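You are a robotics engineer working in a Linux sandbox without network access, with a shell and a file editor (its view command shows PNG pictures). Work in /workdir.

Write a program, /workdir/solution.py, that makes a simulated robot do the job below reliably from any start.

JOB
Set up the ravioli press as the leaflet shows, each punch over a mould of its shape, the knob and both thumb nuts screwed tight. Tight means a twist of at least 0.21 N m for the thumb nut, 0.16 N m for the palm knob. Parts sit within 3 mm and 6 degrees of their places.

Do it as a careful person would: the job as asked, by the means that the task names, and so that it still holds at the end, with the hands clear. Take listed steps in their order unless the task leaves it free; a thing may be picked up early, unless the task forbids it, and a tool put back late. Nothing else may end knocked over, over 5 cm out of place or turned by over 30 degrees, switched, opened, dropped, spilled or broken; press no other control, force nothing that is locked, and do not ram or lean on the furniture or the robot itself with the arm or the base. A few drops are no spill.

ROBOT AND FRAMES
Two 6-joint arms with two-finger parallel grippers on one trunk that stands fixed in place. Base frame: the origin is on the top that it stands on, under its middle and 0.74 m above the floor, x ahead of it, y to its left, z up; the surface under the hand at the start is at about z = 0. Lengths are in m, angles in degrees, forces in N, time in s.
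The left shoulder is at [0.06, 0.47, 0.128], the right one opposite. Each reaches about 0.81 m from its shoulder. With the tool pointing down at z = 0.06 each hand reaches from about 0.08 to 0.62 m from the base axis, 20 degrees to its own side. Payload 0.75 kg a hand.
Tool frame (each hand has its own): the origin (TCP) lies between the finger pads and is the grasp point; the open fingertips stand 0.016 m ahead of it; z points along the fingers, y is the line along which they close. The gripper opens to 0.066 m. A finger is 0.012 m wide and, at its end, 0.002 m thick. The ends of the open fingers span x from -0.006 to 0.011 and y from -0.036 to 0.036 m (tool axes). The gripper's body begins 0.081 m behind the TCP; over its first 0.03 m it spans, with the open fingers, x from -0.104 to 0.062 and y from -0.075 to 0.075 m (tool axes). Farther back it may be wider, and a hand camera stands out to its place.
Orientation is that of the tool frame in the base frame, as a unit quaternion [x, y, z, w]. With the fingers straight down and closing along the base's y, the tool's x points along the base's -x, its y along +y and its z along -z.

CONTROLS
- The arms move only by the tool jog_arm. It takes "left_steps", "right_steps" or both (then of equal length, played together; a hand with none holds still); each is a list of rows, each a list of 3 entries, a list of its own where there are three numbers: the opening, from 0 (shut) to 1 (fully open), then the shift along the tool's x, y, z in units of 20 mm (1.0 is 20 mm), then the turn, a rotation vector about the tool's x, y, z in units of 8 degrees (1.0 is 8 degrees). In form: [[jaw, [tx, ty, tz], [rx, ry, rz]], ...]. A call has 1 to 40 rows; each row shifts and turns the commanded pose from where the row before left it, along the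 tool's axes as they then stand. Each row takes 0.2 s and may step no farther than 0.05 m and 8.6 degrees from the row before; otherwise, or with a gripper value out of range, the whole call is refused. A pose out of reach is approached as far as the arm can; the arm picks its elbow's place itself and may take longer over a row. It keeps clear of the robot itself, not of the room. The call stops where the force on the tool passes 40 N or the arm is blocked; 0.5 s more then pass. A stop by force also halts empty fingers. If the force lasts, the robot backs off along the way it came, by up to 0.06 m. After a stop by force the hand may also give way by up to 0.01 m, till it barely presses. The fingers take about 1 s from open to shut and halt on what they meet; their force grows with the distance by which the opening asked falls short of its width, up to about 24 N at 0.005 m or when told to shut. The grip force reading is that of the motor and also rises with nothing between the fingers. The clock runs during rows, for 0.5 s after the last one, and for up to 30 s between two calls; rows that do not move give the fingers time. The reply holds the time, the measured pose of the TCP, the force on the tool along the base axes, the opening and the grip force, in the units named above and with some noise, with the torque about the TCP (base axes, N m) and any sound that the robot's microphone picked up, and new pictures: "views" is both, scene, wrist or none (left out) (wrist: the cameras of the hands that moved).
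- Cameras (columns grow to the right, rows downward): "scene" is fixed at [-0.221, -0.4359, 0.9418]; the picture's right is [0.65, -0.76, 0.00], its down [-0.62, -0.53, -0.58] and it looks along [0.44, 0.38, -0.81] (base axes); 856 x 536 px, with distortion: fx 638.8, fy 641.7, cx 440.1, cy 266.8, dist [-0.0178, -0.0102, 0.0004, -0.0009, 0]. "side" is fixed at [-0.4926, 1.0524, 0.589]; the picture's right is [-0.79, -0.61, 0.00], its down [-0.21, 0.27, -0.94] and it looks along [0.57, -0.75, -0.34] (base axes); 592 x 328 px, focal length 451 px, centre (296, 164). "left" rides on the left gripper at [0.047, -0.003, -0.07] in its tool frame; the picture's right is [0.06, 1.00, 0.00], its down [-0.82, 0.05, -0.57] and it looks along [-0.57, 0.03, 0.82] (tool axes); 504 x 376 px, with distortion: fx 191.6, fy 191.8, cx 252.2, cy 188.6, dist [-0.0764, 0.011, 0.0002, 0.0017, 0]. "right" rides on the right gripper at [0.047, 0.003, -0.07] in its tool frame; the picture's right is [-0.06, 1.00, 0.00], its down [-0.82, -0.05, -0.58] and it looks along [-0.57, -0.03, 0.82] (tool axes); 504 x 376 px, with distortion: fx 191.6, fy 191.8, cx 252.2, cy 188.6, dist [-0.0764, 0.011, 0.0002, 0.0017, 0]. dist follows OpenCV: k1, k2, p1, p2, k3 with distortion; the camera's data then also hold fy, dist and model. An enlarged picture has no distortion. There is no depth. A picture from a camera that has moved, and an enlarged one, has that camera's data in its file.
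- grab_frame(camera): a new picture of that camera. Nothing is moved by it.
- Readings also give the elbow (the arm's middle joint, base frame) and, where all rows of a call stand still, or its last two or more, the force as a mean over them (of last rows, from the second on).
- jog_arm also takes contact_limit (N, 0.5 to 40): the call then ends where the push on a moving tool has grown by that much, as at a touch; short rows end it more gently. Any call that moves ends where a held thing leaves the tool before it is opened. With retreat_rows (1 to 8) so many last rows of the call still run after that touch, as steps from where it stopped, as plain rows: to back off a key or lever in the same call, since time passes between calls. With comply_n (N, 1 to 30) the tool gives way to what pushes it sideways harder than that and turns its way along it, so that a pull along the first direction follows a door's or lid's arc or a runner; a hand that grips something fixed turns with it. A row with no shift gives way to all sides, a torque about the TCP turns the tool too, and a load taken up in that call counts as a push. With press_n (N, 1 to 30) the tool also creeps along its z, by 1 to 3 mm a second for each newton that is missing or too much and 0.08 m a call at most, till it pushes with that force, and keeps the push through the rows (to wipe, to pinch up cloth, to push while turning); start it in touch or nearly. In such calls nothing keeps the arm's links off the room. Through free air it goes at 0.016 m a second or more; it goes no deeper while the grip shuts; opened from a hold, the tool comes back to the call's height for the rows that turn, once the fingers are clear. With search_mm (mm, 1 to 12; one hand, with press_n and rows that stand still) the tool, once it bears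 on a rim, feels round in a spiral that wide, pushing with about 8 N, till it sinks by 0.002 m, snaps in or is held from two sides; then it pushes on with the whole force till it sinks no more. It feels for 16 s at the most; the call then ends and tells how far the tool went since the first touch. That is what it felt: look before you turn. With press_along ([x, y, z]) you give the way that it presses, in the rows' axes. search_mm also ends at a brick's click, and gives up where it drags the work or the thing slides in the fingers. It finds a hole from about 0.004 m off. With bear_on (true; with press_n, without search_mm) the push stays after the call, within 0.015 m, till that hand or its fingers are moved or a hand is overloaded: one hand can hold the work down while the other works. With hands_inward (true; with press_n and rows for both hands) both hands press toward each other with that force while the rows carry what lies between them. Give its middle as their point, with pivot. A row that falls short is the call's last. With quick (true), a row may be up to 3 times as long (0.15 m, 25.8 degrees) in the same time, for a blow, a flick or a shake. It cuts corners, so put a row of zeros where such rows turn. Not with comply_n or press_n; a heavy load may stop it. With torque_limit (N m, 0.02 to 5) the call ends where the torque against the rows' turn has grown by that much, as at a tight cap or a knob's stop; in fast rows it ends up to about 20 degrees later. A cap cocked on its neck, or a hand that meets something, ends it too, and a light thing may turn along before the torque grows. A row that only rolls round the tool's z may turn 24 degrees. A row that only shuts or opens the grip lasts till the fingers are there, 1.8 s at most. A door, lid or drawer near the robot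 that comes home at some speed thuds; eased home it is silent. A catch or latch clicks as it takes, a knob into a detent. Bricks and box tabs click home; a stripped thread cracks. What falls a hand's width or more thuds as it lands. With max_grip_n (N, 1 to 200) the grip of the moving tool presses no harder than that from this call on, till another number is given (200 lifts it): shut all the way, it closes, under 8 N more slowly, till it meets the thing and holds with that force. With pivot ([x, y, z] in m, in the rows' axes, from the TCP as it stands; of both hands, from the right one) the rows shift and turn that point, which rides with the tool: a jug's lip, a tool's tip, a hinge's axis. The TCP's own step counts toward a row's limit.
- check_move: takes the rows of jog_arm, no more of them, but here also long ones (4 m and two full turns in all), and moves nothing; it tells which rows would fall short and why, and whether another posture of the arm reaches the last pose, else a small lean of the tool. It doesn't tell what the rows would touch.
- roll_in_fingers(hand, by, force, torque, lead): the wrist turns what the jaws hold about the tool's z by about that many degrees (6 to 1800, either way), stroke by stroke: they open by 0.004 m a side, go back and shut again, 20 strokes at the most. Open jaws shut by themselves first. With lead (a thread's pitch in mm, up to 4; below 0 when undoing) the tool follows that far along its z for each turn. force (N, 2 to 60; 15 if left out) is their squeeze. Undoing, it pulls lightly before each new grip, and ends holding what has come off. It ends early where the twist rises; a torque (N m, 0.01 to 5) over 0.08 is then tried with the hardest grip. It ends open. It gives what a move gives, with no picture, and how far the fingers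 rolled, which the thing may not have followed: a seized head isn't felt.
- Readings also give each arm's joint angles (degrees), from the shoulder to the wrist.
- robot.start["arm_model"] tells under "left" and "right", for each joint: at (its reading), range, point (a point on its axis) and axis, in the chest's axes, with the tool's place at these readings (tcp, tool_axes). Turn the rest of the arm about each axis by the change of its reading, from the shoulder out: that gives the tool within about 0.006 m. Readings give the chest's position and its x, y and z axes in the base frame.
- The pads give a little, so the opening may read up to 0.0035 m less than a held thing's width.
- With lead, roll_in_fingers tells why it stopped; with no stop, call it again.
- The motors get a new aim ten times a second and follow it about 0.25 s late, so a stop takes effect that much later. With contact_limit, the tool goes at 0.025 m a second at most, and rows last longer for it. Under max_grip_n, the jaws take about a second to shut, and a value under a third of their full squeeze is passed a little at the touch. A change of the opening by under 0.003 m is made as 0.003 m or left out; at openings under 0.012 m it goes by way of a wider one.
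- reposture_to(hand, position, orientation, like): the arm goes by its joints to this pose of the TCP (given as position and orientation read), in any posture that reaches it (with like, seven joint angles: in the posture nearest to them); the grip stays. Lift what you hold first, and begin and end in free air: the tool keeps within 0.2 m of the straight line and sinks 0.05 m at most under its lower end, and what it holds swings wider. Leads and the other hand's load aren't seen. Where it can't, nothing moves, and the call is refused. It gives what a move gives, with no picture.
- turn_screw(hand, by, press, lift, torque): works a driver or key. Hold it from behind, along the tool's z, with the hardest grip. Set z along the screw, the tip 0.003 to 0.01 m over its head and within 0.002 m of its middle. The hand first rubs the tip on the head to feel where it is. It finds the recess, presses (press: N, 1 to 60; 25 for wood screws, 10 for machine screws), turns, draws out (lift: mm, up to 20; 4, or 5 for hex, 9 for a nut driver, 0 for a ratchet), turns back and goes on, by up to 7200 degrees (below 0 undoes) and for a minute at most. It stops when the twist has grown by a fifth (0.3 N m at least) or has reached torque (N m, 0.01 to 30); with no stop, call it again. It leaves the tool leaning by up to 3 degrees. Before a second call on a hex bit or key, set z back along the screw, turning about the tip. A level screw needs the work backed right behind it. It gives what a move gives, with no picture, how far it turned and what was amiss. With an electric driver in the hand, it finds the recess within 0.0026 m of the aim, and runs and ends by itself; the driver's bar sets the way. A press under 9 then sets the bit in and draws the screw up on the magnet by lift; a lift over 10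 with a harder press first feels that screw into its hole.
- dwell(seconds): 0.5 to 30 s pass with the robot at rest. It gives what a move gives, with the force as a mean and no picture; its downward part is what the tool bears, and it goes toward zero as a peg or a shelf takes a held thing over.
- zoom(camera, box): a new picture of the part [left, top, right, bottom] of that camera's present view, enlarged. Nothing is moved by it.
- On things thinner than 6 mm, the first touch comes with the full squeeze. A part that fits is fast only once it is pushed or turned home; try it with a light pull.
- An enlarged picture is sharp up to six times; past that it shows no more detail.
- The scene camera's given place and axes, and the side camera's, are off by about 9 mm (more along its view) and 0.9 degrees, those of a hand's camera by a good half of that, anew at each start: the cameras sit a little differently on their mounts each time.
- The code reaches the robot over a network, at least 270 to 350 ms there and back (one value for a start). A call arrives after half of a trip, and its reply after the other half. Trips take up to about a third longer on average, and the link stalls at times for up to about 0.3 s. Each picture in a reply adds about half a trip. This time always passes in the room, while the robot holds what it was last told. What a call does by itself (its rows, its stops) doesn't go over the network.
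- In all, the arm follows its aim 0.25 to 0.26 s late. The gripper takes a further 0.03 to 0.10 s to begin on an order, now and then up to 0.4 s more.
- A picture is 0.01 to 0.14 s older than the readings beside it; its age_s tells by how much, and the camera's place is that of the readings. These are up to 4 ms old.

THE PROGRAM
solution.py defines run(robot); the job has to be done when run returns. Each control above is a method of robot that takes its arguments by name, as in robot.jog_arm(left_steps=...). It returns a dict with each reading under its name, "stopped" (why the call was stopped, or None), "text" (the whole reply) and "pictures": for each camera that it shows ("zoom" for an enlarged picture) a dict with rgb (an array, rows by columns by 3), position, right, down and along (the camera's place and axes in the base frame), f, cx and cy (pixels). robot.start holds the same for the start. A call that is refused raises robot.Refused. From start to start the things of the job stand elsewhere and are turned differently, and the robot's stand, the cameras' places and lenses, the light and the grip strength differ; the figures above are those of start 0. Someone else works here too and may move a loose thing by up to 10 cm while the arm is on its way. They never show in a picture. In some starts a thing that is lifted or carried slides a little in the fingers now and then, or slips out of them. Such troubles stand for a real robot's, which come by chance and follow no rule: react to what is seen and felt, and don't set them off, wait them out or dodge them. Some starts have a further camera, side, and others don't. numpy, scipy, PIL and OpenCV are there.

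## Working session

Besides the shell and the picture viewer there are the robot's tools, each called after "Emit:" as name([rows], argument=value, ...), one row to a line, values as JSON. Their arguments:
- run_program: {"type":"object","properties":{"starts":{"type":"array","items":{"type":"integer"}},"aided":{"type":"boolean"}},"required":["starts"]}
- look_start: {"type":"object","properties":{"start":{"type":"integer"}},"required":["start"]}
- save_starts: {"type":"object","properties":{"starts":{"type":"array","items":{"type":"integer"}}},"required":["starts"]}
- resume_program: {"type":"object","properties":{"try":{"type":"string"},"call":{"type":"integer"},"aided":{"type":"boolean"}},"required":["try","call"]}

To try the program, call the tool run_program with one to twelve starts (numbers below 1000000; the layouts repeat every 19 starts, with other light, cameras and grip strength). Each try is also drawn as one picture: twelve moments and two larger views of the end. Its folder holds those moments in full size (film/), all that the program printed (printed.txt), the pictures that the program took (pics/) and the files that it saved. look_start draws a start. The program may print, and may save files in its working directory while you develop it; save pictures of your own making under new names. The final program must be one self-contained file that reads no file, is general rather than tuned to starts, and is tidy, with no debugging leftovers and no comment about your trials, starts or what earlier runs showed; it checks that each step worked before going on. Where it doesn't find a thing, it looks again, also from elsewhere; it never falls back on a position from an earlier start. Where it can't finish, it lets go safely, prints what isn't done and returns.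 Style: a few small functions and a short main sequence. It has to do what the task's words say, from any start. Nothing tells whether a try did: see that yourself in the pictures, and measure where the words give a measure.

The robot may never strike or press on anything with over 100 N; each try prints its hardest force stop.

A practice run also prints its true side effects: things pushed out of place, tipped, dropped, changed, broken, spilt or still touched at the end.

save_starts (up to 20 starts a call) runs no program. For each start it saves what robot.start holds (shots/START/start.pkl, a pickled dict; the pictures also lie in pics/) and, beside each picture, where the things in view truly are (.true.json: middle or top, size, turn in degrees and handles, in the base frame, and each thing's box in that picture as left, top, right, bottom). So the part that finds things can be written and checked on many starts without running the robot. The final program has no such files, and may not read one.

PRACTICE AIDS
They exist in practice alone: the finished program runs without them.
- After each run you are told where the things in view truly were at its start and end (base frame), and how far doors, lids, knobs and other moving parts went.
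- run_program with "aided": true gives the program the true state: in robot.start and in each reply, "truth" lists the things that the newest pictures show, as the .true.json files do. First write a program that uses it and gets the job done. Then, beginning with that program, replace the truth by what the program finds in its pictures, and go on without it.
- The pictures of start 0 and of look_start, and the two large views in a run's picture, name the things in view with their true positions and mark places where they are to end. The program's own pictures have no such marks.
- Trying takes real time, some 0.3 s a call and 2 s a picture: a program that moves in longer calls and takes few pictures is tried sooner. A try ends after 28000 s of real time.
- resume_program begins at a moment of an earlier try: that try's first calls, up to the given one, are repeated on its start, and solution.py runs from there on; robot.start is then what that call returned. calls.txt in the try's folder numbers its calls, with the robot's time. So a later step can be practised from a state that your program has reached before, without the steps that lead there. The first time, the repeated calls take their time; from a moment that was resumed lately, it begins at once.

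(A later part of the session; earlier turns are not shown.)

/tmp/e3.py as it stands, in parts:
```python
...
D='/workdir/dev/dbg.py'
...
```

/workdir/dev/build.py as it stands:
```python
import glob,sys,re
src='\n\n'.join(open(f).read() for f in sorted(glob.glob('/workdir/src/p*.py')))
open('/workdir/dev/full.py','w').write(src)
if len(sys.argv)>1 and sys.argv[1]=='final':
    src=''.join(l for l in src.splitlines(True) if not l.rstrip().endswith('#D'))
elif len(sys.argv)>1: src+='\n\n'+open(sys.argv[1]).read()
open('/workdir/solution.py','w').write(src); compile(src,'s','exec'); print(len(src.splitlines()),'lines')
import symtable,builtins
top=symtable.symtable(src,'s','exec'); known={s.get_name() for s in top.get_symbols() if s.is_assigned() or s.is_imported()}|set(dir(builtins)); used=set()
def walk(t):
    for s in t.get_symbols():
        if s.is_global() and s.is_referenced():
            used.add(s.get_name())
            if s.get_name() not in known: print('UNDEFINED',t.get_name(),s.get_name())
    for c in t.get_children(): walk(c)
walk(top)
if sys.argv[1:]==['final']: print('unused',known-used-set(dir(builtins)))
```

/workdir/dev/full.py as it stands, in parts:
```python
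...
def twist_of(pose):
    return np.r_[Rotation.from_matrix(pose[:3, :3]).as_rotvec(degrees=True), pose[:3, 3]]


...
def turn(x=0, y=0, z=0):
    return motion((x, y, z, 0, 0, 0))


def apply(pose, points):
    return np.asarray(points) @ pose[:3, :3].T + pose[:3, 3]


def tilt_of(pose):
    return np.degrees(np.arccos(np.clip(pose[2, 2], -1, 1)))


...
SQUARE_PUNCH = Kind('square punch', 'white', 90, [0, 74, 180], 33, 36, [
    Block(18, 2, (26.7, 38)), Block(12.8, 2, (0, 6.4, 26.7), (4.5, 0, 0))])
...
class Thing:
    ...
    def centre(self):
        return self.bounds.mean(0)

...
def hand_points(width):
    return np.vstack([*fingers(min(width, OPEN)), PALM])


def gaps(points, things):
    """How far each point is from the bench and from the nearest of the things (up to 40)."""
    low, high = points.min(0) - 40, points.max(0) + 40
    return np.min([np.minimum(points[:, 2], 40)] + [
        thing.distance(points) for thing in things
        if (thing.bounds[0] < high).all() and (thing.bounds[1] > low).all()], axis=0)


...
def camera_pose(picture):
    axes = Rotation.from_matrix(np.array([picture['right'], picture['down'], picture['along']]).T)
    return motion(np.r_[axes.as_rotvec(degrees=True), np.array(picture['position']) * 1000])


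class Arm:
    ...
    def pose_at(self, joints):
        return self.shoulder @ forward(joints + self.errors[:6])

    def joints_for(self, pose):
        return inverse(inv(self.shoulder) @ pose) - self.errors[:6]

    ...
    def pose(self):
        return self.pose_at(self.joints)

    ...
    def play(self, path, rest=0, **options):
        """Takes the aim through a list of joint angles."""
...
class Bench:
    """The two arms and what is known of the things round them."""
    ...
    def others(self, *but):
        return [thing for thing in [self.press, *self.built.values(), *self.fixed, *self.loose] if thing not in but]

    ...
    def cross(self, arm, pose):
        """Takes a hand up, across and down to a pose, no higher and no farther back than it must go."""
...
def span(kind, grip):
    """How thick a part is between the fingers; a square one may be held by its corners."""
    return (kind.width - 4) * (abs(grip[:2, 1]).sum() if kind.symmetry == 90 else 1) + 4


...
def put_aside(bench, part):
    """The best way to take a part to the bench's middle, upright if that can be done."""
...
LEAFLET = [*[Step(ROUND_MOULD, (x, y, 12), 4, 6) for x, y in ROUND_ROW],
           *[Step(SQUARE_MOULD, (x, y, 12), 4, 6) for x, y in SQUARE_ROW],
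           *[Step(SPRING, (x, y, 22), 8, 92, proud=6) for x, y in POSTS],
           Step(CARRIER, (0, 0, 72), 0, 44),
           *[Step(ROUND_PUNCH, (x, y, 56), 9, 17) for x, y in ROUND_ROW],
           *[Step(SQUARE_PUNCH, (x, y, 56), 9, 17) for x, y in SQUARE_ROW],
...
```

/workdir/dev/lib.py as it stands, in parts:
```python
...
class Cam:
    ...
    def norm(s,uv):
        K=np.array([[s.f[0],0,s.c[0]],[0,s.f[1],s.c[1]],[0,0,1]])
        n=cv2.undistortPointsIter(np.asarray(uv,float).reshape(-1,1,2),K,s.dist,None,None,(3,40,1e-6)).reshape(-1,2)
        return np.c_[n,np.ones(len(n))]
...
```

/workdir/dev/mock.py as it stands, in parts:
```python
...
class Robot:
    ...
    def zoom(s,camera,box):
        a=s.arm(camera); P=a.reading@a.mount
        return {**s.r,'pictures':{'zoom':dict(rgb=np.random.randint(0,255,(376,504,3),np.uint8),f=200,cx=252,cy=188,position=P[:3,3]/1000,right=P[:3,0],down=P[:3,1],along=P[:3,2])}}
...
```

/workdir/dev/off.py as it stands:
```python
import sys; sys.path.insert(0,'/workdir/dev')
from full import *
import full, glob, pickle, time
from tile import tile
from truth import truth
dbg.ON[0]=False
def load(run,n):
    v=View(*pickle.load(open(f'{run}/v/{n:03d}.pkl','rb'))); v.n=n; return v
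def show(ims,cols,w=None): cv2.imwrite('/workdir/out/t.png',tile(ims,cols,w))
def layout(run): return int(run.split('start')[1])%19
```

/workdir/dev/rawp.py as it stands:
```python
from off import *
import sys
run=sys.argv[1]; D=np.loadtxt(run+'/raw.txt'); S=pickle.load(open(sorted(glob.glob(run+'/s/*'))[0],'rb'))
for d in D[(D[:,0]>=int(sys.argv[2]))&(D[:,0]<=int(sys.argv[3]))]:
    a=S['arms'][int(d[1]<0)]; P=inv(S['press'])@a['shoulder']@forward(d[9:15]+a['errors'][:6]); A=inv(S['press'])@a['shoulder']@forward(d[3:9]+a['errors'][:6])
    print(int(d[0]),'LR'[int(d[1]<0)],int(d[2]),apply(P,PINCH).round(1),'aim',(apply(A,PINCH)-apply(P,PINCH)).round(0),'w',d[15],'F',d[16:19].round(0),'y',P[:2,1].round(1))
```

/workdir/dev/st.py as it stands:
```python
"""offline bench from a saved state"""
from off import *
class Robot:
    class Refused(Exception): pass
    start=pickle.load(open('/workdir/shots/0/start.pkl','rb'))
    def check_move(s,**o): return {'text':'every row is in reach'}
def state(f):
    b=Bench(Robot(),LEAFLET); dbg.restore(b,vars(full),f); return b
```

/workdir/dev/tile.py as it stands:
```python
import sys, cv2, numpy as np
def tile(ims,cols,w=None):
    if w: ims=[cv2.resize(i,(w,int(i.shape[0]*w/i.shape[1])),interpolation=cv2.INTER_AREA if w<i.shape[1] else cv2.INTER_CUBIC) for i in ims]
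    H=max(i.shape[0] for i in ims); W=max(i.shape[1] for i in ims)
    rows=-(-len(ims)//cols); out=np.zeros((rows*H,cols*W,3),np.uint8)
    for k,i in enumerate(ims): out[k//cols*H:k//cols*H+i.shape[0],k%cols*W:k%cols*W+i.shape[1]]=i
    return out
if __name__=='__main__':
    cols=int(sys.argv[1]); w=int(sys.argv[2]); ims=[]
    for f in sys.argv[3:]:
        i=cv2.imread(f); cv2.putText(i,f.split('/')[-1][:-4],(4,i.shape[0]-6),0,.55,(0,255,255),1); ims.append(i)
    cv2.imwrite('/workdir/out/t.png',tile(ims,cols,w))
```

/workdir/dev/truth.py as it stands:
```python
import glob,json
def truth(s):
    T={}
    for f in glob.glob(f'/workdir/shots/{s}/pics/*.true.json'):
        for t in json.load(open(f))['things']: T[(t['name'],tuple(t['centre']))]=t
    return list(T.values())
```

View /workdir/out/t.png

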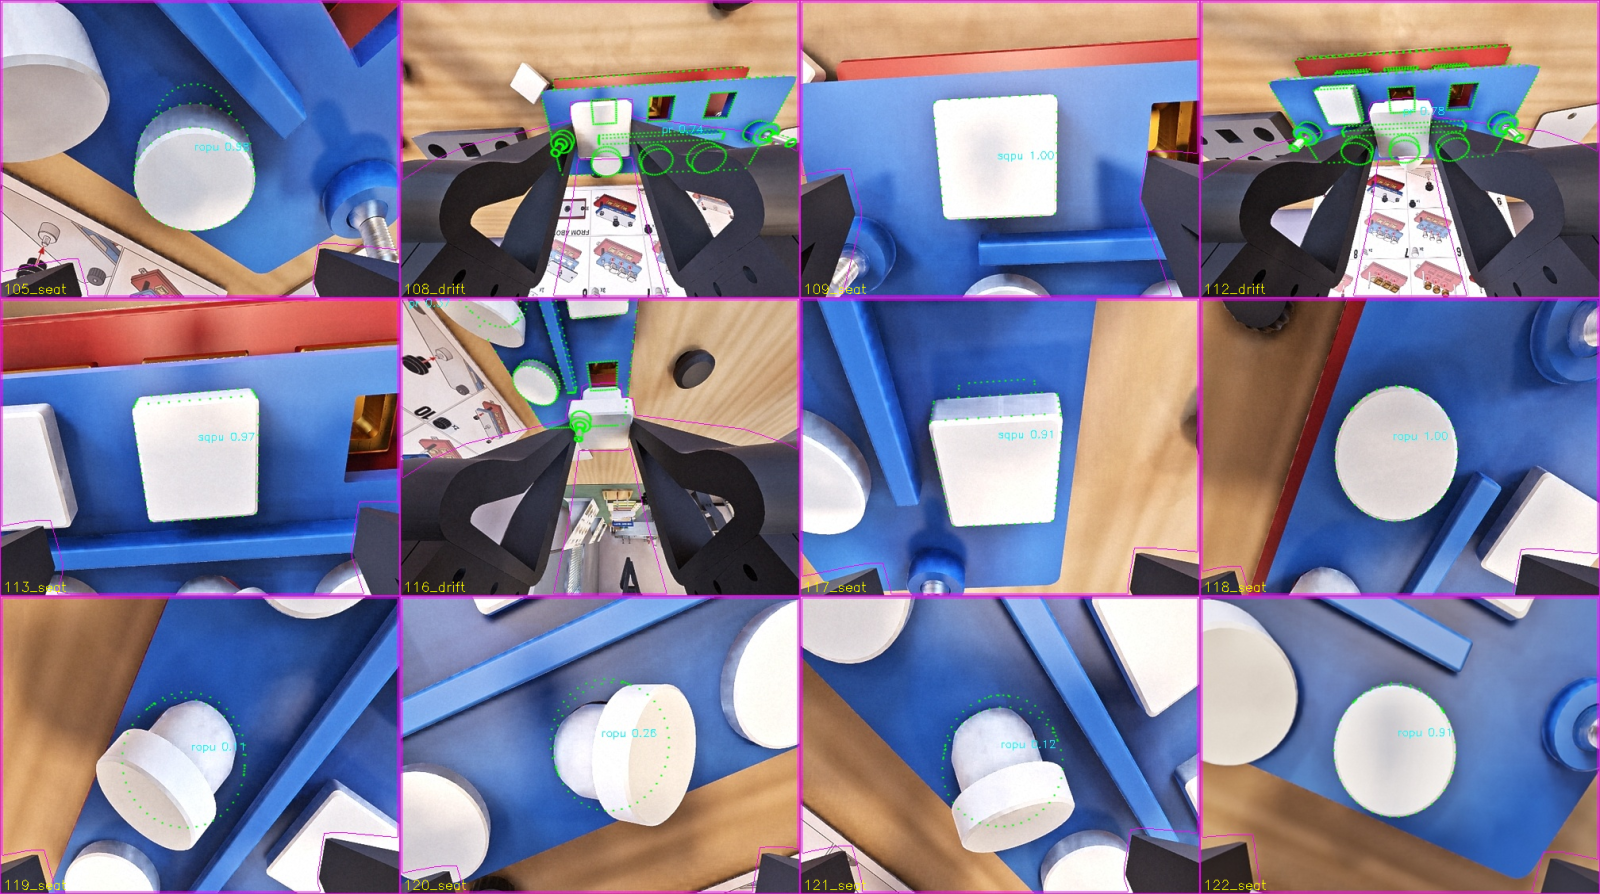

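```bash
cd /workdir && d=runs/024_start145/d; python dev/tile.py 4 400 $d/100_* $d/101_* $d/103_* $d/104_*; cd dev; python rawp.py ../runs/024_start145 553 606
```

```text
553 R 5 [ 30.5  -0.4 116.4] aim [3. 0. 1.] w 36.5 F [-3. -3.  0.] y [-0.5  0.9]
554 R 5 [ 30.6  -0.6 116.8] aim [2. 0. 3.] w 36.5 F [ -9. -12.  -4.] y [-0.5  0.9]
555 R 5 [ 30.7   0.2 120.4] aim [2. 0. 1.] w 36.5 F [-12. -15.  -5.] y [-0.5  0.9]
556 R 5 [ 30.6  -0.8 119.5] aim [ 1. -1. -3.] w 36.5 F [-6. -9. -2.] y [-0.5  0.9]
557 R 5 [ 31.2  -0.5 110.5] aim [-0. -0. -4.] w 36.5 F [4. 6. 5.] y [-0.5  0.9]
558 R 5 [ 31.4  -0.2 101.3] aim [-1. -1. -3.] w 36.5 F [4. 5. 5.] y [-0.5  0.9]
559 R 5 [30.7 -0.6 95.6] aim [-1. -0. -1.] w 36.5 F [3. 4. 3.] y [-0.5  0.9]
560 R 1 [30.7 -0.8 96. ] aim [2. 0. 9.] w 36.5 F [-3. -3. -2.] y [-0.5  0.9]
561 R 2 [31.2 -0.4 96.9] aim [1. 0. 8.] w 45.6 F [-3. -5. -2.] y [-0.5  0.9]
562 R 7 [ 31.9  -0.3 117.8] aim [ 1.  0. 20.] w 45.6 F [ 6.  9. -1.] y [-0.5  0.9]
563 R 7 [ 30.6  -0.  136.7] aim [ 3. -0. 22.] w 65.6 F [-2. -3. -7.] y [-0.5  0.9]
573 R 31 [ 265.1 -333.    68.4] aim [-1. -4. -3.] w 65.6 F [-3. -0.  3.] y [-0.3  1. ]
575 R 5 [ 265.3 -333.8   49.9] aim [-1. -4. -1.] w 53.5 F [6. 1. 2.] y [-0.3  1. ]
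576 R 5 [ 265.8 -335.8   40.8] aim [-2. -2. -4.] w 53.5 F [3. 1. 4.] y [-0.3  1. ]
577 R 5 [ 265.6 -335.2   36.4] aim [-2. -3. -4.] w 53.5 F [ 1. -1.  3.] y [-0.3  1. ]
578 R 5 [ 264.8 -335.8   31.5] aim [-2. -2. -2.] w 53.5 F [-5. -2.  2.] y [-0.3  1. ]
579 R 5 [ 265.8 -335.8   33.4] aim [ 0. -1.  1.] w 53.5 F [-15.  -4.  -1.] y [-0.3  1. ]
580 R 2 [ 265.7 -335.5   33.4] aim [ 0. -1.  1.] w 36.5 F [-14.  -4.  -1.] y [-0.3  1. ]
581 R 8 [ 264.7 -336.1   64.9] aim [ 3. -0. 26.] w 36.5 F [ 7.  2. -4.] y [-0.3  1. ]
590 R 37 [ 32.   61.1 139.3] aim [-1. -0. 25.] w 36.5 F [ 3.  4. -3.] y [-0.7  0.7]
593 R 5 [ 32.5  60.4 126.4] aim [-2.  1. 25.] w 36.5 F [13. 20.  4.] y [-0.7  0.7]
594 R 5 [ 30.7  61.5 126.7] aim [-1.  1. 23.] w 36.5 F [ 6. 10. -2.] y [-0.7  0.7]
595 R 5 [ 29.6  62.8 121. ] aim [ 0. -0. 23.] w 36.5 F [ 2.  2. -3.] y [-0.7  0.7]
596 R 5 [ 30.1  62.6 121.1] aim [ 1. -1. 22.] w 36.5 F [ 9. 16.  2.] y [-0.7  0.7]
597 R 5 [ 30.6  62.2 120.7] aim [ 1. -1. 22.] w 36.5 F [ 8. 14.  1.] y [-0.7  0.7]
598 R 5 [ 30.1  61.8 110.8] aim [ 1. -0. 22.] w 36.5 F [11. 19.  3.] y [-0.7  0.7]
599 R 5 [ 31.4  61.5 102.4] aim [ 0.  0. 21.] w 36.5 F [ 7. 16.  1.] y [-0.7  0.7]
600 R 5 [31.4 61.5 99.2] aim [-1.  1. 21.] w 36.5 F [ 6. 11. -0.] y [-0.7  0.7]
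601 R 1 [31.7 61.5 98.5] aim [ 1.  0. 13.] w 36.5 F [ 8. 14.  2.] y [-0.7  0.7]
602 R 2 [31.1 61.4 98.2] aim [ 2.  0. 14.] w 45.4 F [-3. -3. -4.] y [-0.7  0.7]
603 R 7 [ 31.1  61.  110.4] aim [ 2.  1. 22.] w 45.4 F [-4. -4. -6.] y [-0.7  0.7]
604 R 7 [ 31.7  61.3 130.1] aim [ 1. -0. 15.] w 65.9 F [ -7. -11.  -6.] y [-0.7  0.7]
```

View /workdir/out/t.png

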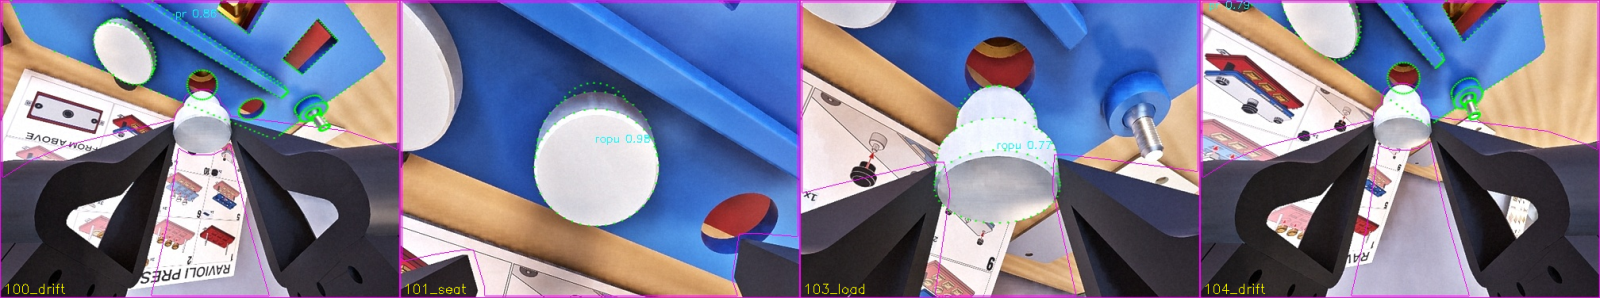

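```bash
cd /workdir && python dev/sm.py runs/024_start144 715 912 'settle|found|travel|grip|plan|NEW|sink' | cut -c1-60 | tr '\n' '|'; d=runs/024_start144/d; python dev/tile.py 4 400 $(python dev/sm.py runs/024_start144 715 904 'xxx' | grep -E ' (SEAT|drift) ' | awk -v d=$d '{printf "%s/%03d_* ",d,$3}')
```

```text
721 SEAT 123 round punch 1.00 [0.0 -0.1 -0.4 -0.3 -0.5 -0.1]|721 SAVED 721 1195.10 10|730 measure 0.58 124 [-1.6 -3.6 0.7] 2.37|747 load 125 0.56 [0.8 0.5 -0.1 -1.0 -0.5 1.2] 36.50|748 drift 126 0.84 [-0.1 -0.0 -0.0 -0.5 -0.3 -0.1]|759 SEAT 127 round punch 1.00 [0.0 -0.1 -0.1 -0.5 -0.7 -0.8]|759 SAVED 759 1253.80 11|759 relay [190.0 -70.0 19.0] 0.00 14.08 right 40.00|766 measure 0.64 128 [1.1 -1.8 -0.1] 71.49|783 load 129 0.95 [0.3 0.3 0.2 -0.8 -0.6 -3.8] 36.50|798 measure 0.90 130 [1.0 -1.8 -0.8] 0.11|812 load 131 0.83 [-0.1 -0.0 0.2 0.1 -0.6 -0.2] 36.50|813 drift 132 0.89 [0.0 -0.0 0.0 -0.1 -0.8 0.4]|830 SEAT 133 round punch 1.00 [0.0 -0.0 0.0 0.5 -1.1 -0.7] 0|830 SAVED 830 1377.80 12|835 measure 0.63 134 [0.6 -0.7 1.5] 2.05|848 load 135 0.56 [0.3 5.6 0.5 -4.1 -0.6 2.6] 34.90|849 drift 136 0.80 [-0.1 -0.0 -0.0 -1.0 -0.0 0.5]|861 SEAT 137 square punch 0.78 [-0.0 0.1 0.2 -1.2 0.0 -0.1] |861 SAVED 861 1435.50 13|866 measure 0.98 138 [-0.3 -0.7 -0.2 ] 0.34|876 load 139 0.73 [0.8 -2.7 0.4 1.3 -0.1 -0.8] 34.90|877 drift 140 0.78 [-0.0 0.1 0.1 -0.1 -0.3 0.3]|886 SEAT 141 square punch 0.92 [-0.0 -0.0 0.1 -0.4 -0.6 -0.4|886 SAVED 886 1486.30 14|886 relay [180.0 0.0 19.0] 0.00 0.64 right 4.00|892 measure 0.96 142 [0.8 0.8 0.9] 0.23|905 !! jog_arm stopped in row 6 (right hand): the held thing|905 SETBACK square punch stopped in row 6 (right hand): the |
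```

View /workdir/out/t.png

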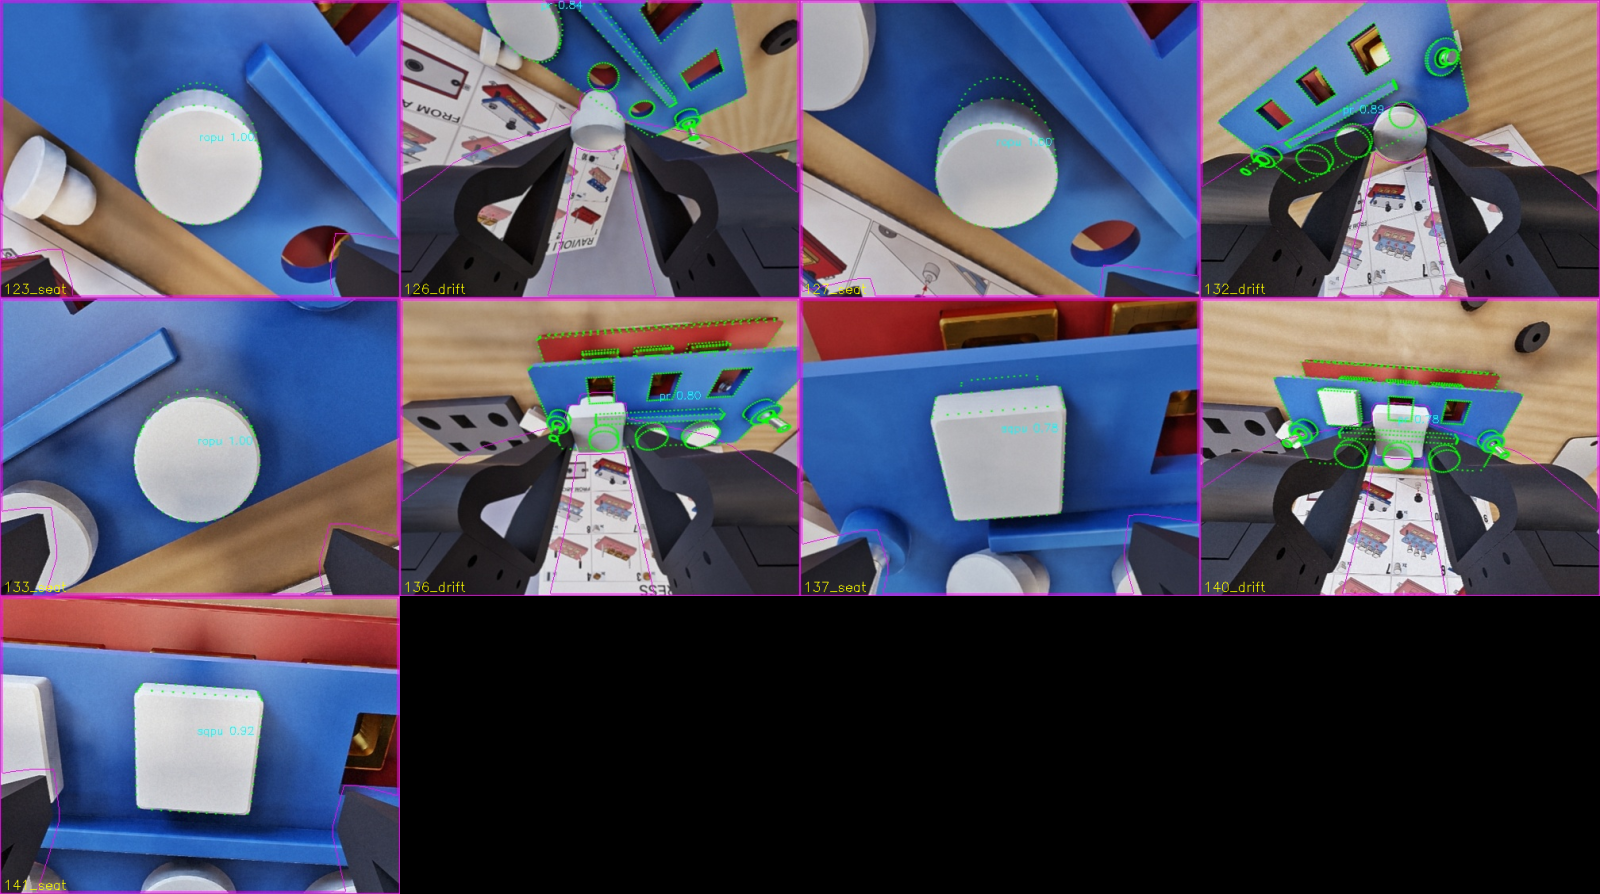

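```bash
cd /workdir/dev; python rawp.py ../runs/024_start144 850 861; python - <<'E'
from off import *
ims=[load('../runs/024_start144',n).rgb[:,:,::-1].astype(np.uint8) for n in (136,137,140,146,147,148)]
ims[0]=cv2.resize(ims[0][90:220,170:345],(504,376),interpolation=cv2.INTER_CUBIC); ims[2]=cv2.resize(ims[2][100:240,90:280],(504,376),interpolation=cv2.INTER_CUBIC)
show(ims,3,460)
E
```

```text
850 R 5 [-28.5 -63.9 122.4] aim [ 1.  0. 20.] w 34.9 F [ 8. 21.  4.] y [0. 1.]
851 R 5 [-29.9 -62.4 122.1] aim [ 1.  0. 20.] w 34.9 F [ 7. 17.  2.] y [0. 1.]
852 R 5 [-30.3 -62.  116.2] aim [ 1.  0. 19.] w 34.9 F [ 4. 16.  1.] y [-0.  1.]
853 R 5 [-30.8 -61.1 116.1] aim [ 2. -0. 19.] w 34.9 F [ 5. 16.  1.] y [0. 1.]
854 R 5 [-31.6 -60.6 108.2] aim [ 3. -1. 17.] w 34.9 F [ 6. 19.  2.] y [-0.  1.]
855 R 5 [-30.9 -61.3 100.4] aim [ 3. -0. 14.] w 34.9 F [ 3.  5. -1.] y [-0.  1.]
856 R 5 [-30.7 -61.6  94.1] aim [ 3. -0. 15.] w 34.9 F [ 3.  8. -1.] y [0. 1.]
857 R 1 [-30.8 -61.6  94.3] aim [ 2.  1. 11.] w 34.9 F [ 1.  4. -1.] y [0. 1.]
858 R 2 [-30.8 -61.6  94.3] aim [ 2.  1. 11.] w 43.8 F [2. 5. 1.] y [0. 1.]
859 R 7 [-30.6 -61.7 110. ] aim [ 2.  2. 17.] w 43.8 F [-2. -7. -6.] y [0. 1.]
860 R 7 [-30.6 -62.6 126.4] aim [ 2.  2. 16.] w 65.9 F [-2. -9. -6.] y [0. 1.]
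```

View /workdir/out/t.png

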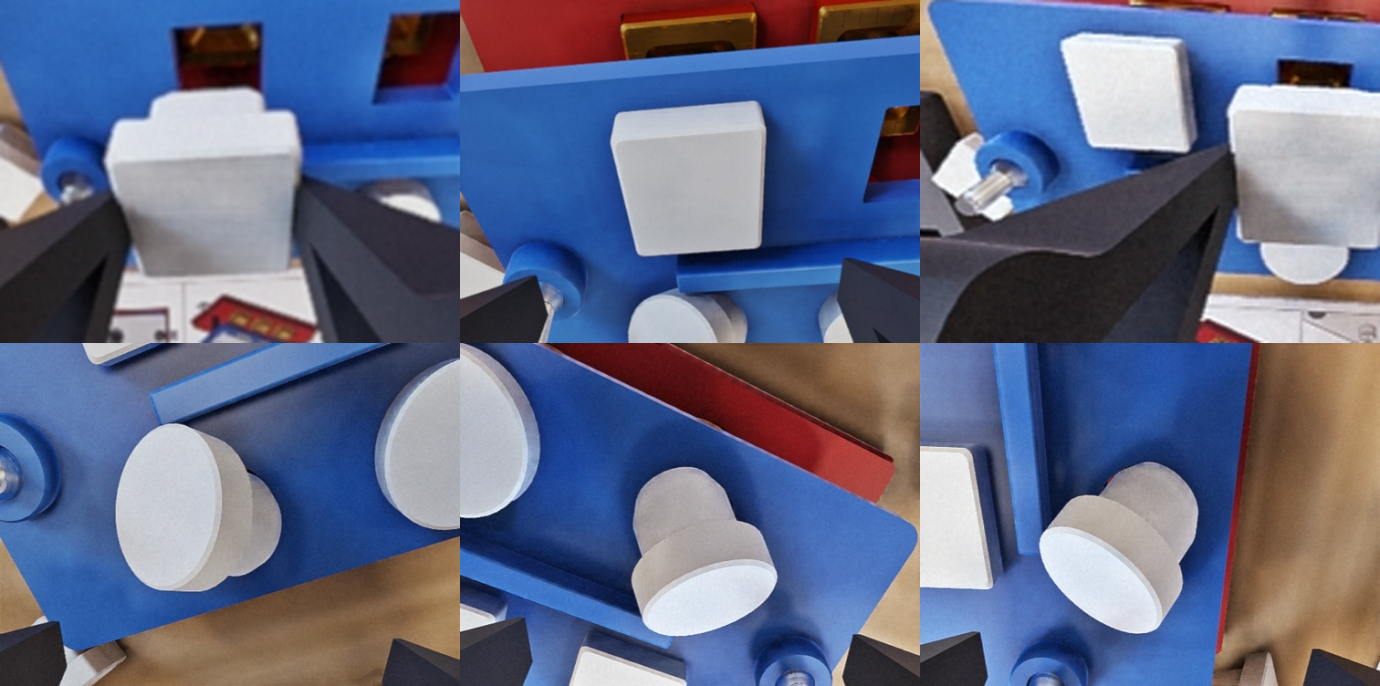

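```bash
cd /workdir/dev; ls ../runs/024_start149/s ../runs/024_start148/s ../runs/024_start144/s | tr '\n' ' '; cat > top.py <<'E'
from st import *
def top(b,c,half=130,extra=()):
    k=250/half; im=np.full((500,500,3),255,np.uint8); px=lambda P:(np.c_[-(P[:,1]-c[1]),-(P[:,0]-c[0])]*k+250).astype(np.int32)
    for t in b.others():
        for h in t.hulls: cv2.polylines(im,[cv2.convexHull(px(h))],True,(0,0,200) if t in b.loose else (120,120,120),1,cv2.LINE_AA)
        if t in b.loose: cv2.putText(im,t.kind.name+' %.0f'%tilt_of(t.pose),tuple(px(t.centre[None])[0].tolist()),0,.4,(0,0,0))
    for P in extra:
        for p in px(P): cv2.circle(im,tuple(p.tolist()),1,(0,150,0),-1)
    return im
E
python sm.py ../runs/024_start149 | grep -o '^#[0-9]*@[0-9]*\|\*\*.*\*\*' | tr '\n' ' '
```

```text
../runs/024_start144/s: 100.pkl 1011.pkl 1127.pkl 1232.pkl 131.pkl 1334.pkl 1432.pkl 1551.pkl 1638.pkl 1641.pkl 1645.pkl 179.pkl 215.pkl 245.pkl 271.pkl 283.pkl 372.pkl 425.pkl 470.pkl 501.pkl 620.pkl 625.pkl 692.pkl 721.pkl 759.pkl 830.pkl 861.pkl 886.pkl 905.pkl  ../runs/024_start148/s: 100.pkl 1056.pkl 1061.pkl 1162.pkl 1267.pkl 1270.pkl 1371.pkl 138.pkl 1463.pkl 1468.pkl 1568.pkl 1573.pkl 1678.pkl 1779.pkl 1786.pkl 1790.pkl 191.pkl 234.pkl 263.pkl 269.pkl 348.pkl 375.pkl 405.pkl 444.pkl 477.pkl 550.pkl 577.pkl 618.pkl 650.pkl 665.pkl 744.pkl 780.pkl 807.pkl 893.pkl 910.pkl  ../runs/024_start149/s: 100.pkl 1045.pkl 105.pkl 1112.pkl 1191.pkl 1208.pkl 1297.pkl 1333.pkl 1357.pkl 1375.pkl 1469.pkl 1498.pkl 1589.pkl 1677.pkl 172.pkl 1765.pkl 1853.pkl 186.pkl 1941.pkl 2035.pkl 2123.pkl 2127.pkl 259.pkl 290.pkl 325.pkl 345.pkl 461.pkl 487.pkl 520.pkl 559.pkl 589.pkl 624.pkl 660.pkl 760.pkl 796.pkl 829.pkl 937.pkl 943.pkl #0@100 **105:round mould it was not where it had been** #0@172 **186:round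 mould stopped in row 7 (right hand): the held thing le** #0@259 #1@290 #2@325 **345:round mould it has swung too far in the fingers** #2@461 #3@487 #4@520 #5@559 #6@589 #7@624 #8@660 #9@760 #10@796 **829:round punch it does not sit in its place** #10@937 **943:round punch it was not where it had been** #10@1045 **1112:round punch stopped in row 3 (right hand): the force on the ** #11@1191 **1208:round punch it has swung too far in the fingers** #11@1297 #12@1333 #13@1357 **1375:square punch stopped in row 9 (right hand): the held thing l** #13@1469 #14@1498 **1498:square punch no hand can get at it** #14@1589 **1589:square punch no hand can get at it** #14@1677 **1677:square punch no hand can get at it** #14@1765 **1765:square punch no hand can get at it** #14@1853 **1853:square punch no hand can get at it** #14@1941 **1941:square punch no hand can get at it** #14@2035 **2035:square punch no hand can get at it** #14@2123 **2123:square punch no hand can get at it** #14@2127 
```

```bash
cd /workdir/dev; cat > x.py <<'E'
from top import *
ims=[]
for f in ('149/s/1498','148/s/807','148/s/893','144/s/1011'):
    b=state(f'../runs/024_start{f}.pkl'); p=[t for t in b.loose if t.kind is SQUARE_PUNCH][0]
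    w=put_aside(b,p); print(f,p.centre,tilt_of(p.pose),p.score,w and (w.cost,180-tilt_of(w.grip),tilt_of(w.goal.pose),span(p.kind,w.grip),180-tilt_of(w.part.pose@w.grip)))
    ims.append(top(b,p.centre,extra=[apply(w.part.pose@w.grip,hand_points(span(p.kind,w.grip)+16))] if w else []))
show(ims,4,400)
E
python x.py; python sm.py ../runs/024_start148 893 910 'NEW' | cut -c1-130;
```

```text
149/s/1498 [ 472.5  -186.68   19.18] 72.7984889046987 0.7333920300006866 None
148/s/807 [ 417.17 -170.47   19.16] 72.9597457025912 0.7098844647407532 None
148/s/893 [ 422.85 -184.15   19.05] 73.34729275757032 0.8348245241425254 (np.float64(11.376910058581002), np.float64(59.999999999999986), np.float64(74.0), np.float64(36.00000000000001), np.float64(13.347292810998596))
144/s/1011 [412.71 -61.88  19.25] 73.83766878013233 0.7305150517286398 (np.float64(1.2458364537629527), np.float64(70.0), np.float64(74.0), np.float64(36.0), np.float64(3.884978476718544))
893 found 148 tray [317.0 -560.0 12.0] t4 0.94; top plate [463.0 349.0 18.0] t1 0.91; square punch [423.0 -184.0 19.0] t73 0.83; r
893 SAVED 893 1540.80 14
893 plan square punch [422.9 -184.2 19.1] 73.35 False
893 relay [226.5 -62.0 19.2] 74.00 11.38 right 60.00
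894 travel left 900 220.00 0.00 [300.0 500.0 280.0] [8.0 -10.1 90.5 0.1 102.8 9.1]
899 travel right 900 135.00 0.00 [432.1 -182.5 67.0] [37.8 47.4 57.0 1.9 87.4 -164.2]
901 measure 0.59 164 [-0.9 1.1 -0.9] 76.05
901 settle 0 [2.7 -5.1 5.5] [1.1 -2.3 0.8 ] [0.0 0.0 0.0 0.0 0.0 0.0] [1.0 1.0]
902 settle 1 [0.8 -1.8 1.7 ] [0.0 -0.0 0.0] [0.3 -0.1 0.1 0.2 -0.1 0.1 ] [1.0 -1.0]
903 settle 2 [3.7 -3.2 -2.9] [-0.5 -0.8 -1.1] [0.5 0.1 0.0 0.2 -0.2 0.2] [1.0 1.0]
904 settle 3 [2.1 -1.4 1.5] [-0.1 0.1 -0.2] [0.7 -0.1 -0.0 0.5 0.0 -0.3 ] [1.0 -1.0]
905 settle 4 [-0.7 -2.8 0.2] [-0.5 0.5 0.3] [0.9 -0.3 0.4 0.6 -0.2 -0.3] [1.0 1.0]
906 settle 5 [-0.7 -2.0 0.1] [-0.3 0.4 0.8] [1.0 -0.2 0.2 0.7 -0.4 -0.1] [1.0 1.0]
907 settle 6 [0.2 -3.6 -0.8] [-0.6 0.3 0.0] [1.0 -0.1 0.1 0.8 -0.6 0.3] [1.0 1.0]
908 settle 7 [1.9 -1.9 -0.4] [-0.3 0.1 0.1] [1.2 -0.2 0.1 1.0 -0.8 0.4] [1.0 -1.0]
908 settle 0 [1.9 -1.9 26.4] [-0.3 0.1 0.1] [1.2 -0.2 0.1 1.0 -0.8 0.4] [1.0 -1.0]
909 settle 1 [3.8 -0.7 23.9] [1.4 -1.4 1.5] [1.4 -0.4 0.2 1.1 -0.8 0.5] [1.0 1.0]
910 !! jog_arm stopped in row 2 (right hand): the force on the tool passed its limit at 49 N (the readings are from after the stop
910 SETBACK square punch stopped in row 2 (right hand): the force on the tool passed its limit at 49 N (the readings are from afte
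```

View /workdir/out/t.png

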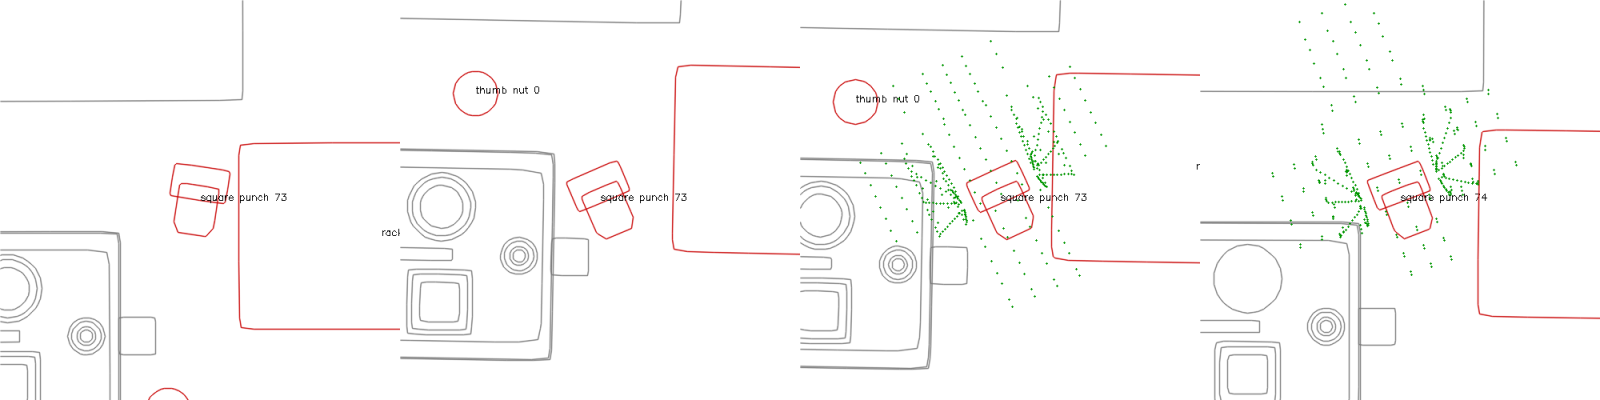

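```bash
cd /workdir/dev; python rawp.py ../runs/024_start148 899 914; python sm.py ../runs/024_start151 | tail -6 | cut -c1-200; python sm.py ../runs/024_start147 | tail -6 | cut -c1-200;  python sm.py ../runs/024_start143 | sed -n 4,14p | cut -c1-130; cd ..; python dev/tile.py 3 500 runs/024_start148/d/16[3-5]_*
```

```text
900 R 35 [  55.2 -180.1   55.6] aim [-4.  3. -5.] w 65.8 F [-2. -7.  4.] y [ 0.4 -0.9]
902 R 5 [  52.9 -177.2   50.8] aim [-2.  5. -3.] w 51.3 F [-8. -8. -0.] y [ 0.4 -0.9]
903 R 5 [  55.9 -178.6   46.2] aim [-8.  6. -3.] w 51.3 F [-2. -4.  2.] y [ 0.4 -0.9]
904 R 5 [  54.3 -176.9   50.6] aim [-7.  8. -2.] w 50.8 F [ -8. -12.   2.] y [ 0.4 -0.9]
905 R 5 [  51.5 -178.3   49.2] aim [-7.  9. -3.] w 50.8 F [ -7. -11.   2.] y [ 0.4 -0.9]
906 R 5 [  51.5 -177.5   49.2] aim [-7. 10. -4.] w 50.6 F [-10. -18.  10.] y [ 0.4 -0.9]
907 R 5 [  52.4 -179.1   48.2] aim [-8. 13. -3.] w 50.6 F [-11. -18.   3.] y [ 0.4 -0.9]
908 R 5 [  54.  -177.3   48.7] aim [-8. 15. -0.] w 49.9 F [ -4. -15.   5.] y [ 0.4 -0.9]
909 R 5 [  56.  -176.2   46.2] aim [-13.  13. -26.] w 49.1 F [ -3. -17.  29.] y [ 0.4 -0.9]
910 R 5 [  57.1 -177.3   45.8] aim [-19.  13. -48.] w 51.5 F [ 1. -2.  2.] y [ 0.5 -0.9]
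911 R 2 [  59.4 -181.8   46. ] aim [-2.  5. -0.] w 60.1 F [ -8. -11.  -2.] y [ 0.4 -0.9]
912 R 7 [  59.5 -179.9   65.4] aim [ 2. -0. 13.] w 60.7 F [ 9.  8. -2.] y [ 0.4 -0.9]
913 R 7 [  58.6 -179.6   83.7] aim [ 2.  1. 14.] w 65.8 F [ 7.  4. -3.] y [ 0.4 -0.9]
#16@701 plan(4.85 r 0) m.75 l.90 S.77/.94 t0 xy.3 z7.0 S.75/.86 t0 xy.7 z-.3
#17@795 plan(5.23 l 0) m.79 l.82 S.80/.92 t0 xy.3 z7.0 **834:thumb nut stopped in row 8 (left hand): the force on the too** S.80/.91 t0 xy.4 z6.4 S.80/.83 t0 xy.4 z-.7
#17@899 S.76/.87 t1 xy.5 z-.3
#18@1028 plan(2.60 l 16) m.83 l.82 S.86/.97 t0 xy1.2 z8.4 S.89/.92 t0 xy.5 z-.9
#19@1164 
end [1164 2565s] S
#16@840 plan(5.04 r 0) m.79 l.80 S.77/.94 t0 xy1.8 z7.1 **1121:thumb nut it did not come tight** S.67/.79 t0 xy.9 z-.1
#16@1181 S.73/.87 t0 xy.6 z-.3
#17@1215 plan(4.90 l 0) m.84 l.81 S.71/.90 t0 xy.2 z6.0 S.83/.86 t0 xy1.6 z-1.3
#18@1311 plan(2.38 l 12) m.91 l.86 S.94/.93 t0 xy.7 z7.5 S.84/.87 t0 xy1.6 z-1.3
#19@1420 
end [1420 2662s] S
#1@244 plan(6.77 l 0) m.86 l.93 S.93/.94 t1 xy.9 z-.9
#2@264 plan(-) RELAY m.72 l.86 plan(6.83 l 0) m.87 l.96 S.92/.94 t1 xy.4 z-1.4
#3@313 plan(6.84 l 0) m.90 l.96 S.88/.91 t0 xy1.2 z-.1
#4@350 plan(-) RELAY **359:square mould stopped in row 27 (left hand): the arm was bloc** **365:square mould stopped in row 3 (lef
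#4@478 plan(13.71 r 20) m.74 l.74 S.69/.80 t0 xy.6 z.2
#5@517 plan(7.88 l 8) m.88 l.88 S.96/.88 t0 xy1.1 z-1.0
#6@550 plan(1.72 r 12) m.38 S.56/.62 t0 xy.7 z-3.0
#7@587 plan(0.00 l 0) m.60 S.73/.48 t0 xy.6 z-3.0
#8@621 S.90/.97 t0 xy.8 z-1.3 S.94/.97 t0 xy.8 z-1.5 S.96/.99 t0 xy.5 z-1.9 S.90/.85 t0 xy1.1 z-.4 S.90/.97 t1 xy.7 z-1.0 S.93/.84
#9@687 plan(5.36 r 20) m.58 l.48 S.98/.93 t0 xy1.1 z-.8
#10@723 plan(13.57 r 32) m.80 l.54 S.98/.67 t0 xy.5 z-.5
```

View /workdir/out/t.png

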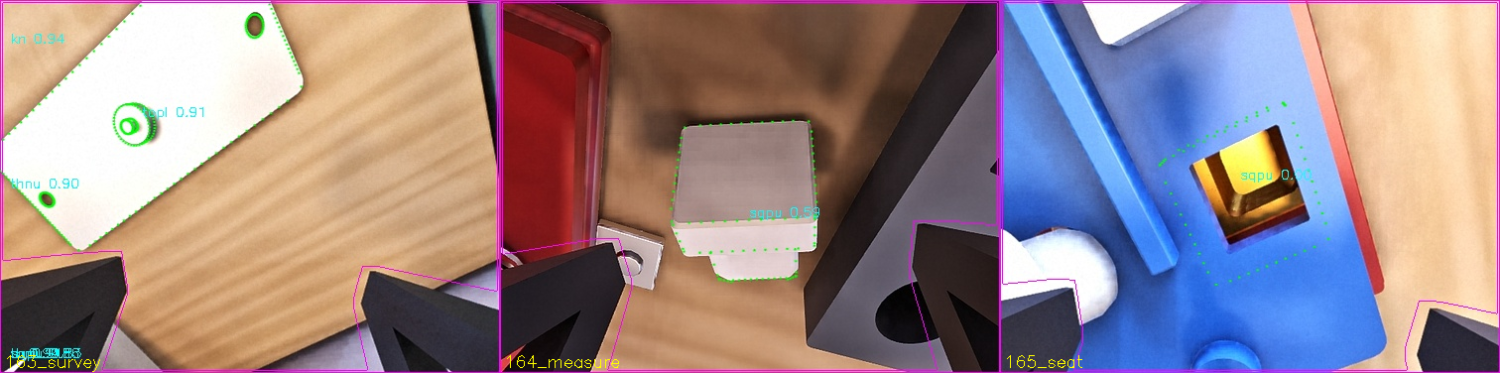

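```bash
cd /workdir/dev; cat > x.py <<'E'
from top import *
b=state('../runs/024_start148/s/893.pkl'); D=np.loadtxt('../runs/024_start148/raw.txt'); a=b.arms[1]
print(twist_of(b.press.pose), a.errors)
for d in D[(D[:,0]>=900)&(D[:,0]<=910)]:
    P=a.pose_at(d[9:15]); out=[]
    for t in b.others():
        q=apply(inv(P),t.points); k=(abs(q[:,0])<26)&(q[:,2]<16)&(q[:,2]>-120)&(abs(q[:,1])<80)
        if k.any():
            q=q[k]; th=abs(q[:,1])-d[15]/2-np.interp(-q[:,2],(-16,36),(2,21)); i=th.argmin(); out.append((t.kind.name,q[i].round(0).tolist(),round(th[i],1)))
    print(int(d[0]),gaps(apply(P,hand_points(d[15])),b.others()).min().round(1),out)
E
python x.py; python - <<'E'
import cv2,glob
f=sorted(glob.glob('/workdir/runs/024_start148/film/*')); print(f)
E
```

```text
[  0.     0.    -1.08 382.95  -4.89   0.  ] [-1.23 -0.13  0.08  0.86  1.31 -4.17 -0.06  0.27 -0.    4.54  6.37  4.02]
900 1.2 [('press', [-25.0, -78.0, -21.0], np.float64(29.5)), ('spring', [-21.0, -75.0, 0.0], np.float64(34.0)), ('carrier', [19.0, -49.0, -19.0], np.float64(1.0))]
902 4.8 [('press', [-26.0, -76.0, -25.0], np.float64(32.8)), ('spring', [-23.0, -71.0, -3.0], np.float64(36.2)), ('carrier', [16.0, -46.0, -24.0], np.float64(3.2))]
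903 5.2 [('spring', [-25.0, -73.0, -9.0], np.float64(36.5)), ('carrier', [12.0, -48.0, -28.0], np.float64(4.1))]
904 6.3 [('press', [-26.0, -78.0, -25.0], np.float64(35.2)), ('spring', [-25.0, -71.0, -3.0], np.float64(36.7)), ('carrier', [14.0, -46.0, -24.0], np.float64(3.7))]
905 4.3 [('press', [-25.0, -75.0, -27.0], np.float64(32.2)), ('spring', [-22.0, -71.0, -5.0], np.float64(36.1)), ('carrier', [17.0, -46.0, -27.0], np.float64(2.7))]
906 3.6 [('press', [-26.0, -74.0, -27.0], np.float64(31.4)), ('spring', [-20.0, -71.0, -6.0], np.float64(35.7)), ('carrier', [17.0, -45.0, -27.0], np.float64(1.9))]
907 5.7 [('press', [-26.0, -77.0, -28.0], np.float64(33.1)), ('spring', [-23.0, -72.0, -6.0], np.float64(36.7)), ('carrier', [16.0, -47.0, -28.0], np.float64(3.5))]
908 6.3 [('press', [-26.0, -78.0, -28.0], np.float64(35.1)), ('spring', [-25.0, -71.0, -5.0], np.float64(36.6)), ('carrier', [14.0, -46.0, -26.0], np.float64(3.5))]
909 6.1 [('press', [-25.0, -78.0, -30.0], np.float64(35.0)), ('spring', [-25.0, -72.0, -7.0], np.float64(37.0)), ('carrier', [14.0, -46.0, -27.0], np.float64(3.4))]
910 6.3 [('press', [-26.0, -80.0, -29.0], np.float64(35.5)), ('spring', [-23.0, -74.0, -7.0], np.float64(38.0)), ('carrier', [14.0, -47.0, -27.0], np.float64(4.0))]
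['/workdir/runs/024_start148/film/00_0s.png', '/workdir/runs/024_start148/film/01_71s.png', '/workdir/runs/024_start148/film/02_176s.png', '/workdir/runs/024_start148/film/03_275s.png', '/workdir/runs/024_start148/film/04_538s.png', '/workdir/runs/024_start148/film/05_820s.png', '/workdir/runs/024_start148/film/06_1121s.png', '/workdir/runs/024_start148/film/07_1533s.png', '/workdir/runs/024_start148/film/08_2108s.png', '/workdir/runs/024_start148/film/09_2461s.png', '/workdir/runs/024_start148/film/10_2875s.png', '/workdir/runs/024_start148/film/11_3198s.png']
```

```bash
cd /workdir; cat > dev/fing.py <<'E'
def run(robot):
    robot = dbg.Spy(robot)
    b = Bench(robot, LEAFLET); L, R = b.arms
    for yaw in (0, 90):
        # the right hand square to the scene camera
        eye = np.array(robot.start['pictures']['scene']['position']) * 1000
        p = np.array([420., -330, 330]); d = (p - eye) / norm(p - eye)
        y = np.cross((0, 0, 1), d); y /= norm(y); z = np.cross(d, y)
        P = np.eye(4); P[:3, 0], P[:3, 1], P[:3, 2], P[:3, 3] = d, y, z, p
        P = P @ turn(z=yaw)
        print(R.joints_for(P))
        R.play([R.joints_for(P)], rest=3)
        pic = robot.start['pictures']['scene']; q = apply(inv(camera_pose(pic)), apply(R.reading, (0, 0, -40)))
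        u = q[:2] / q[2] * pic['f'] + (pic['cx'], pic['cy'])
        z = robot.zoom(camera='scene', box=[int(u[0] - 80), int(u[1] - 55), int(u[0] + 80), int(u[1] + 55)])['pictures']['zoom']
        import pickle; pickle.dump((z, R.reading, R.width), open(f'fing{yaw}.pkl', 'wb'))
E
python dev/build.py dev/fing.py
```

```text
1288 lines
```

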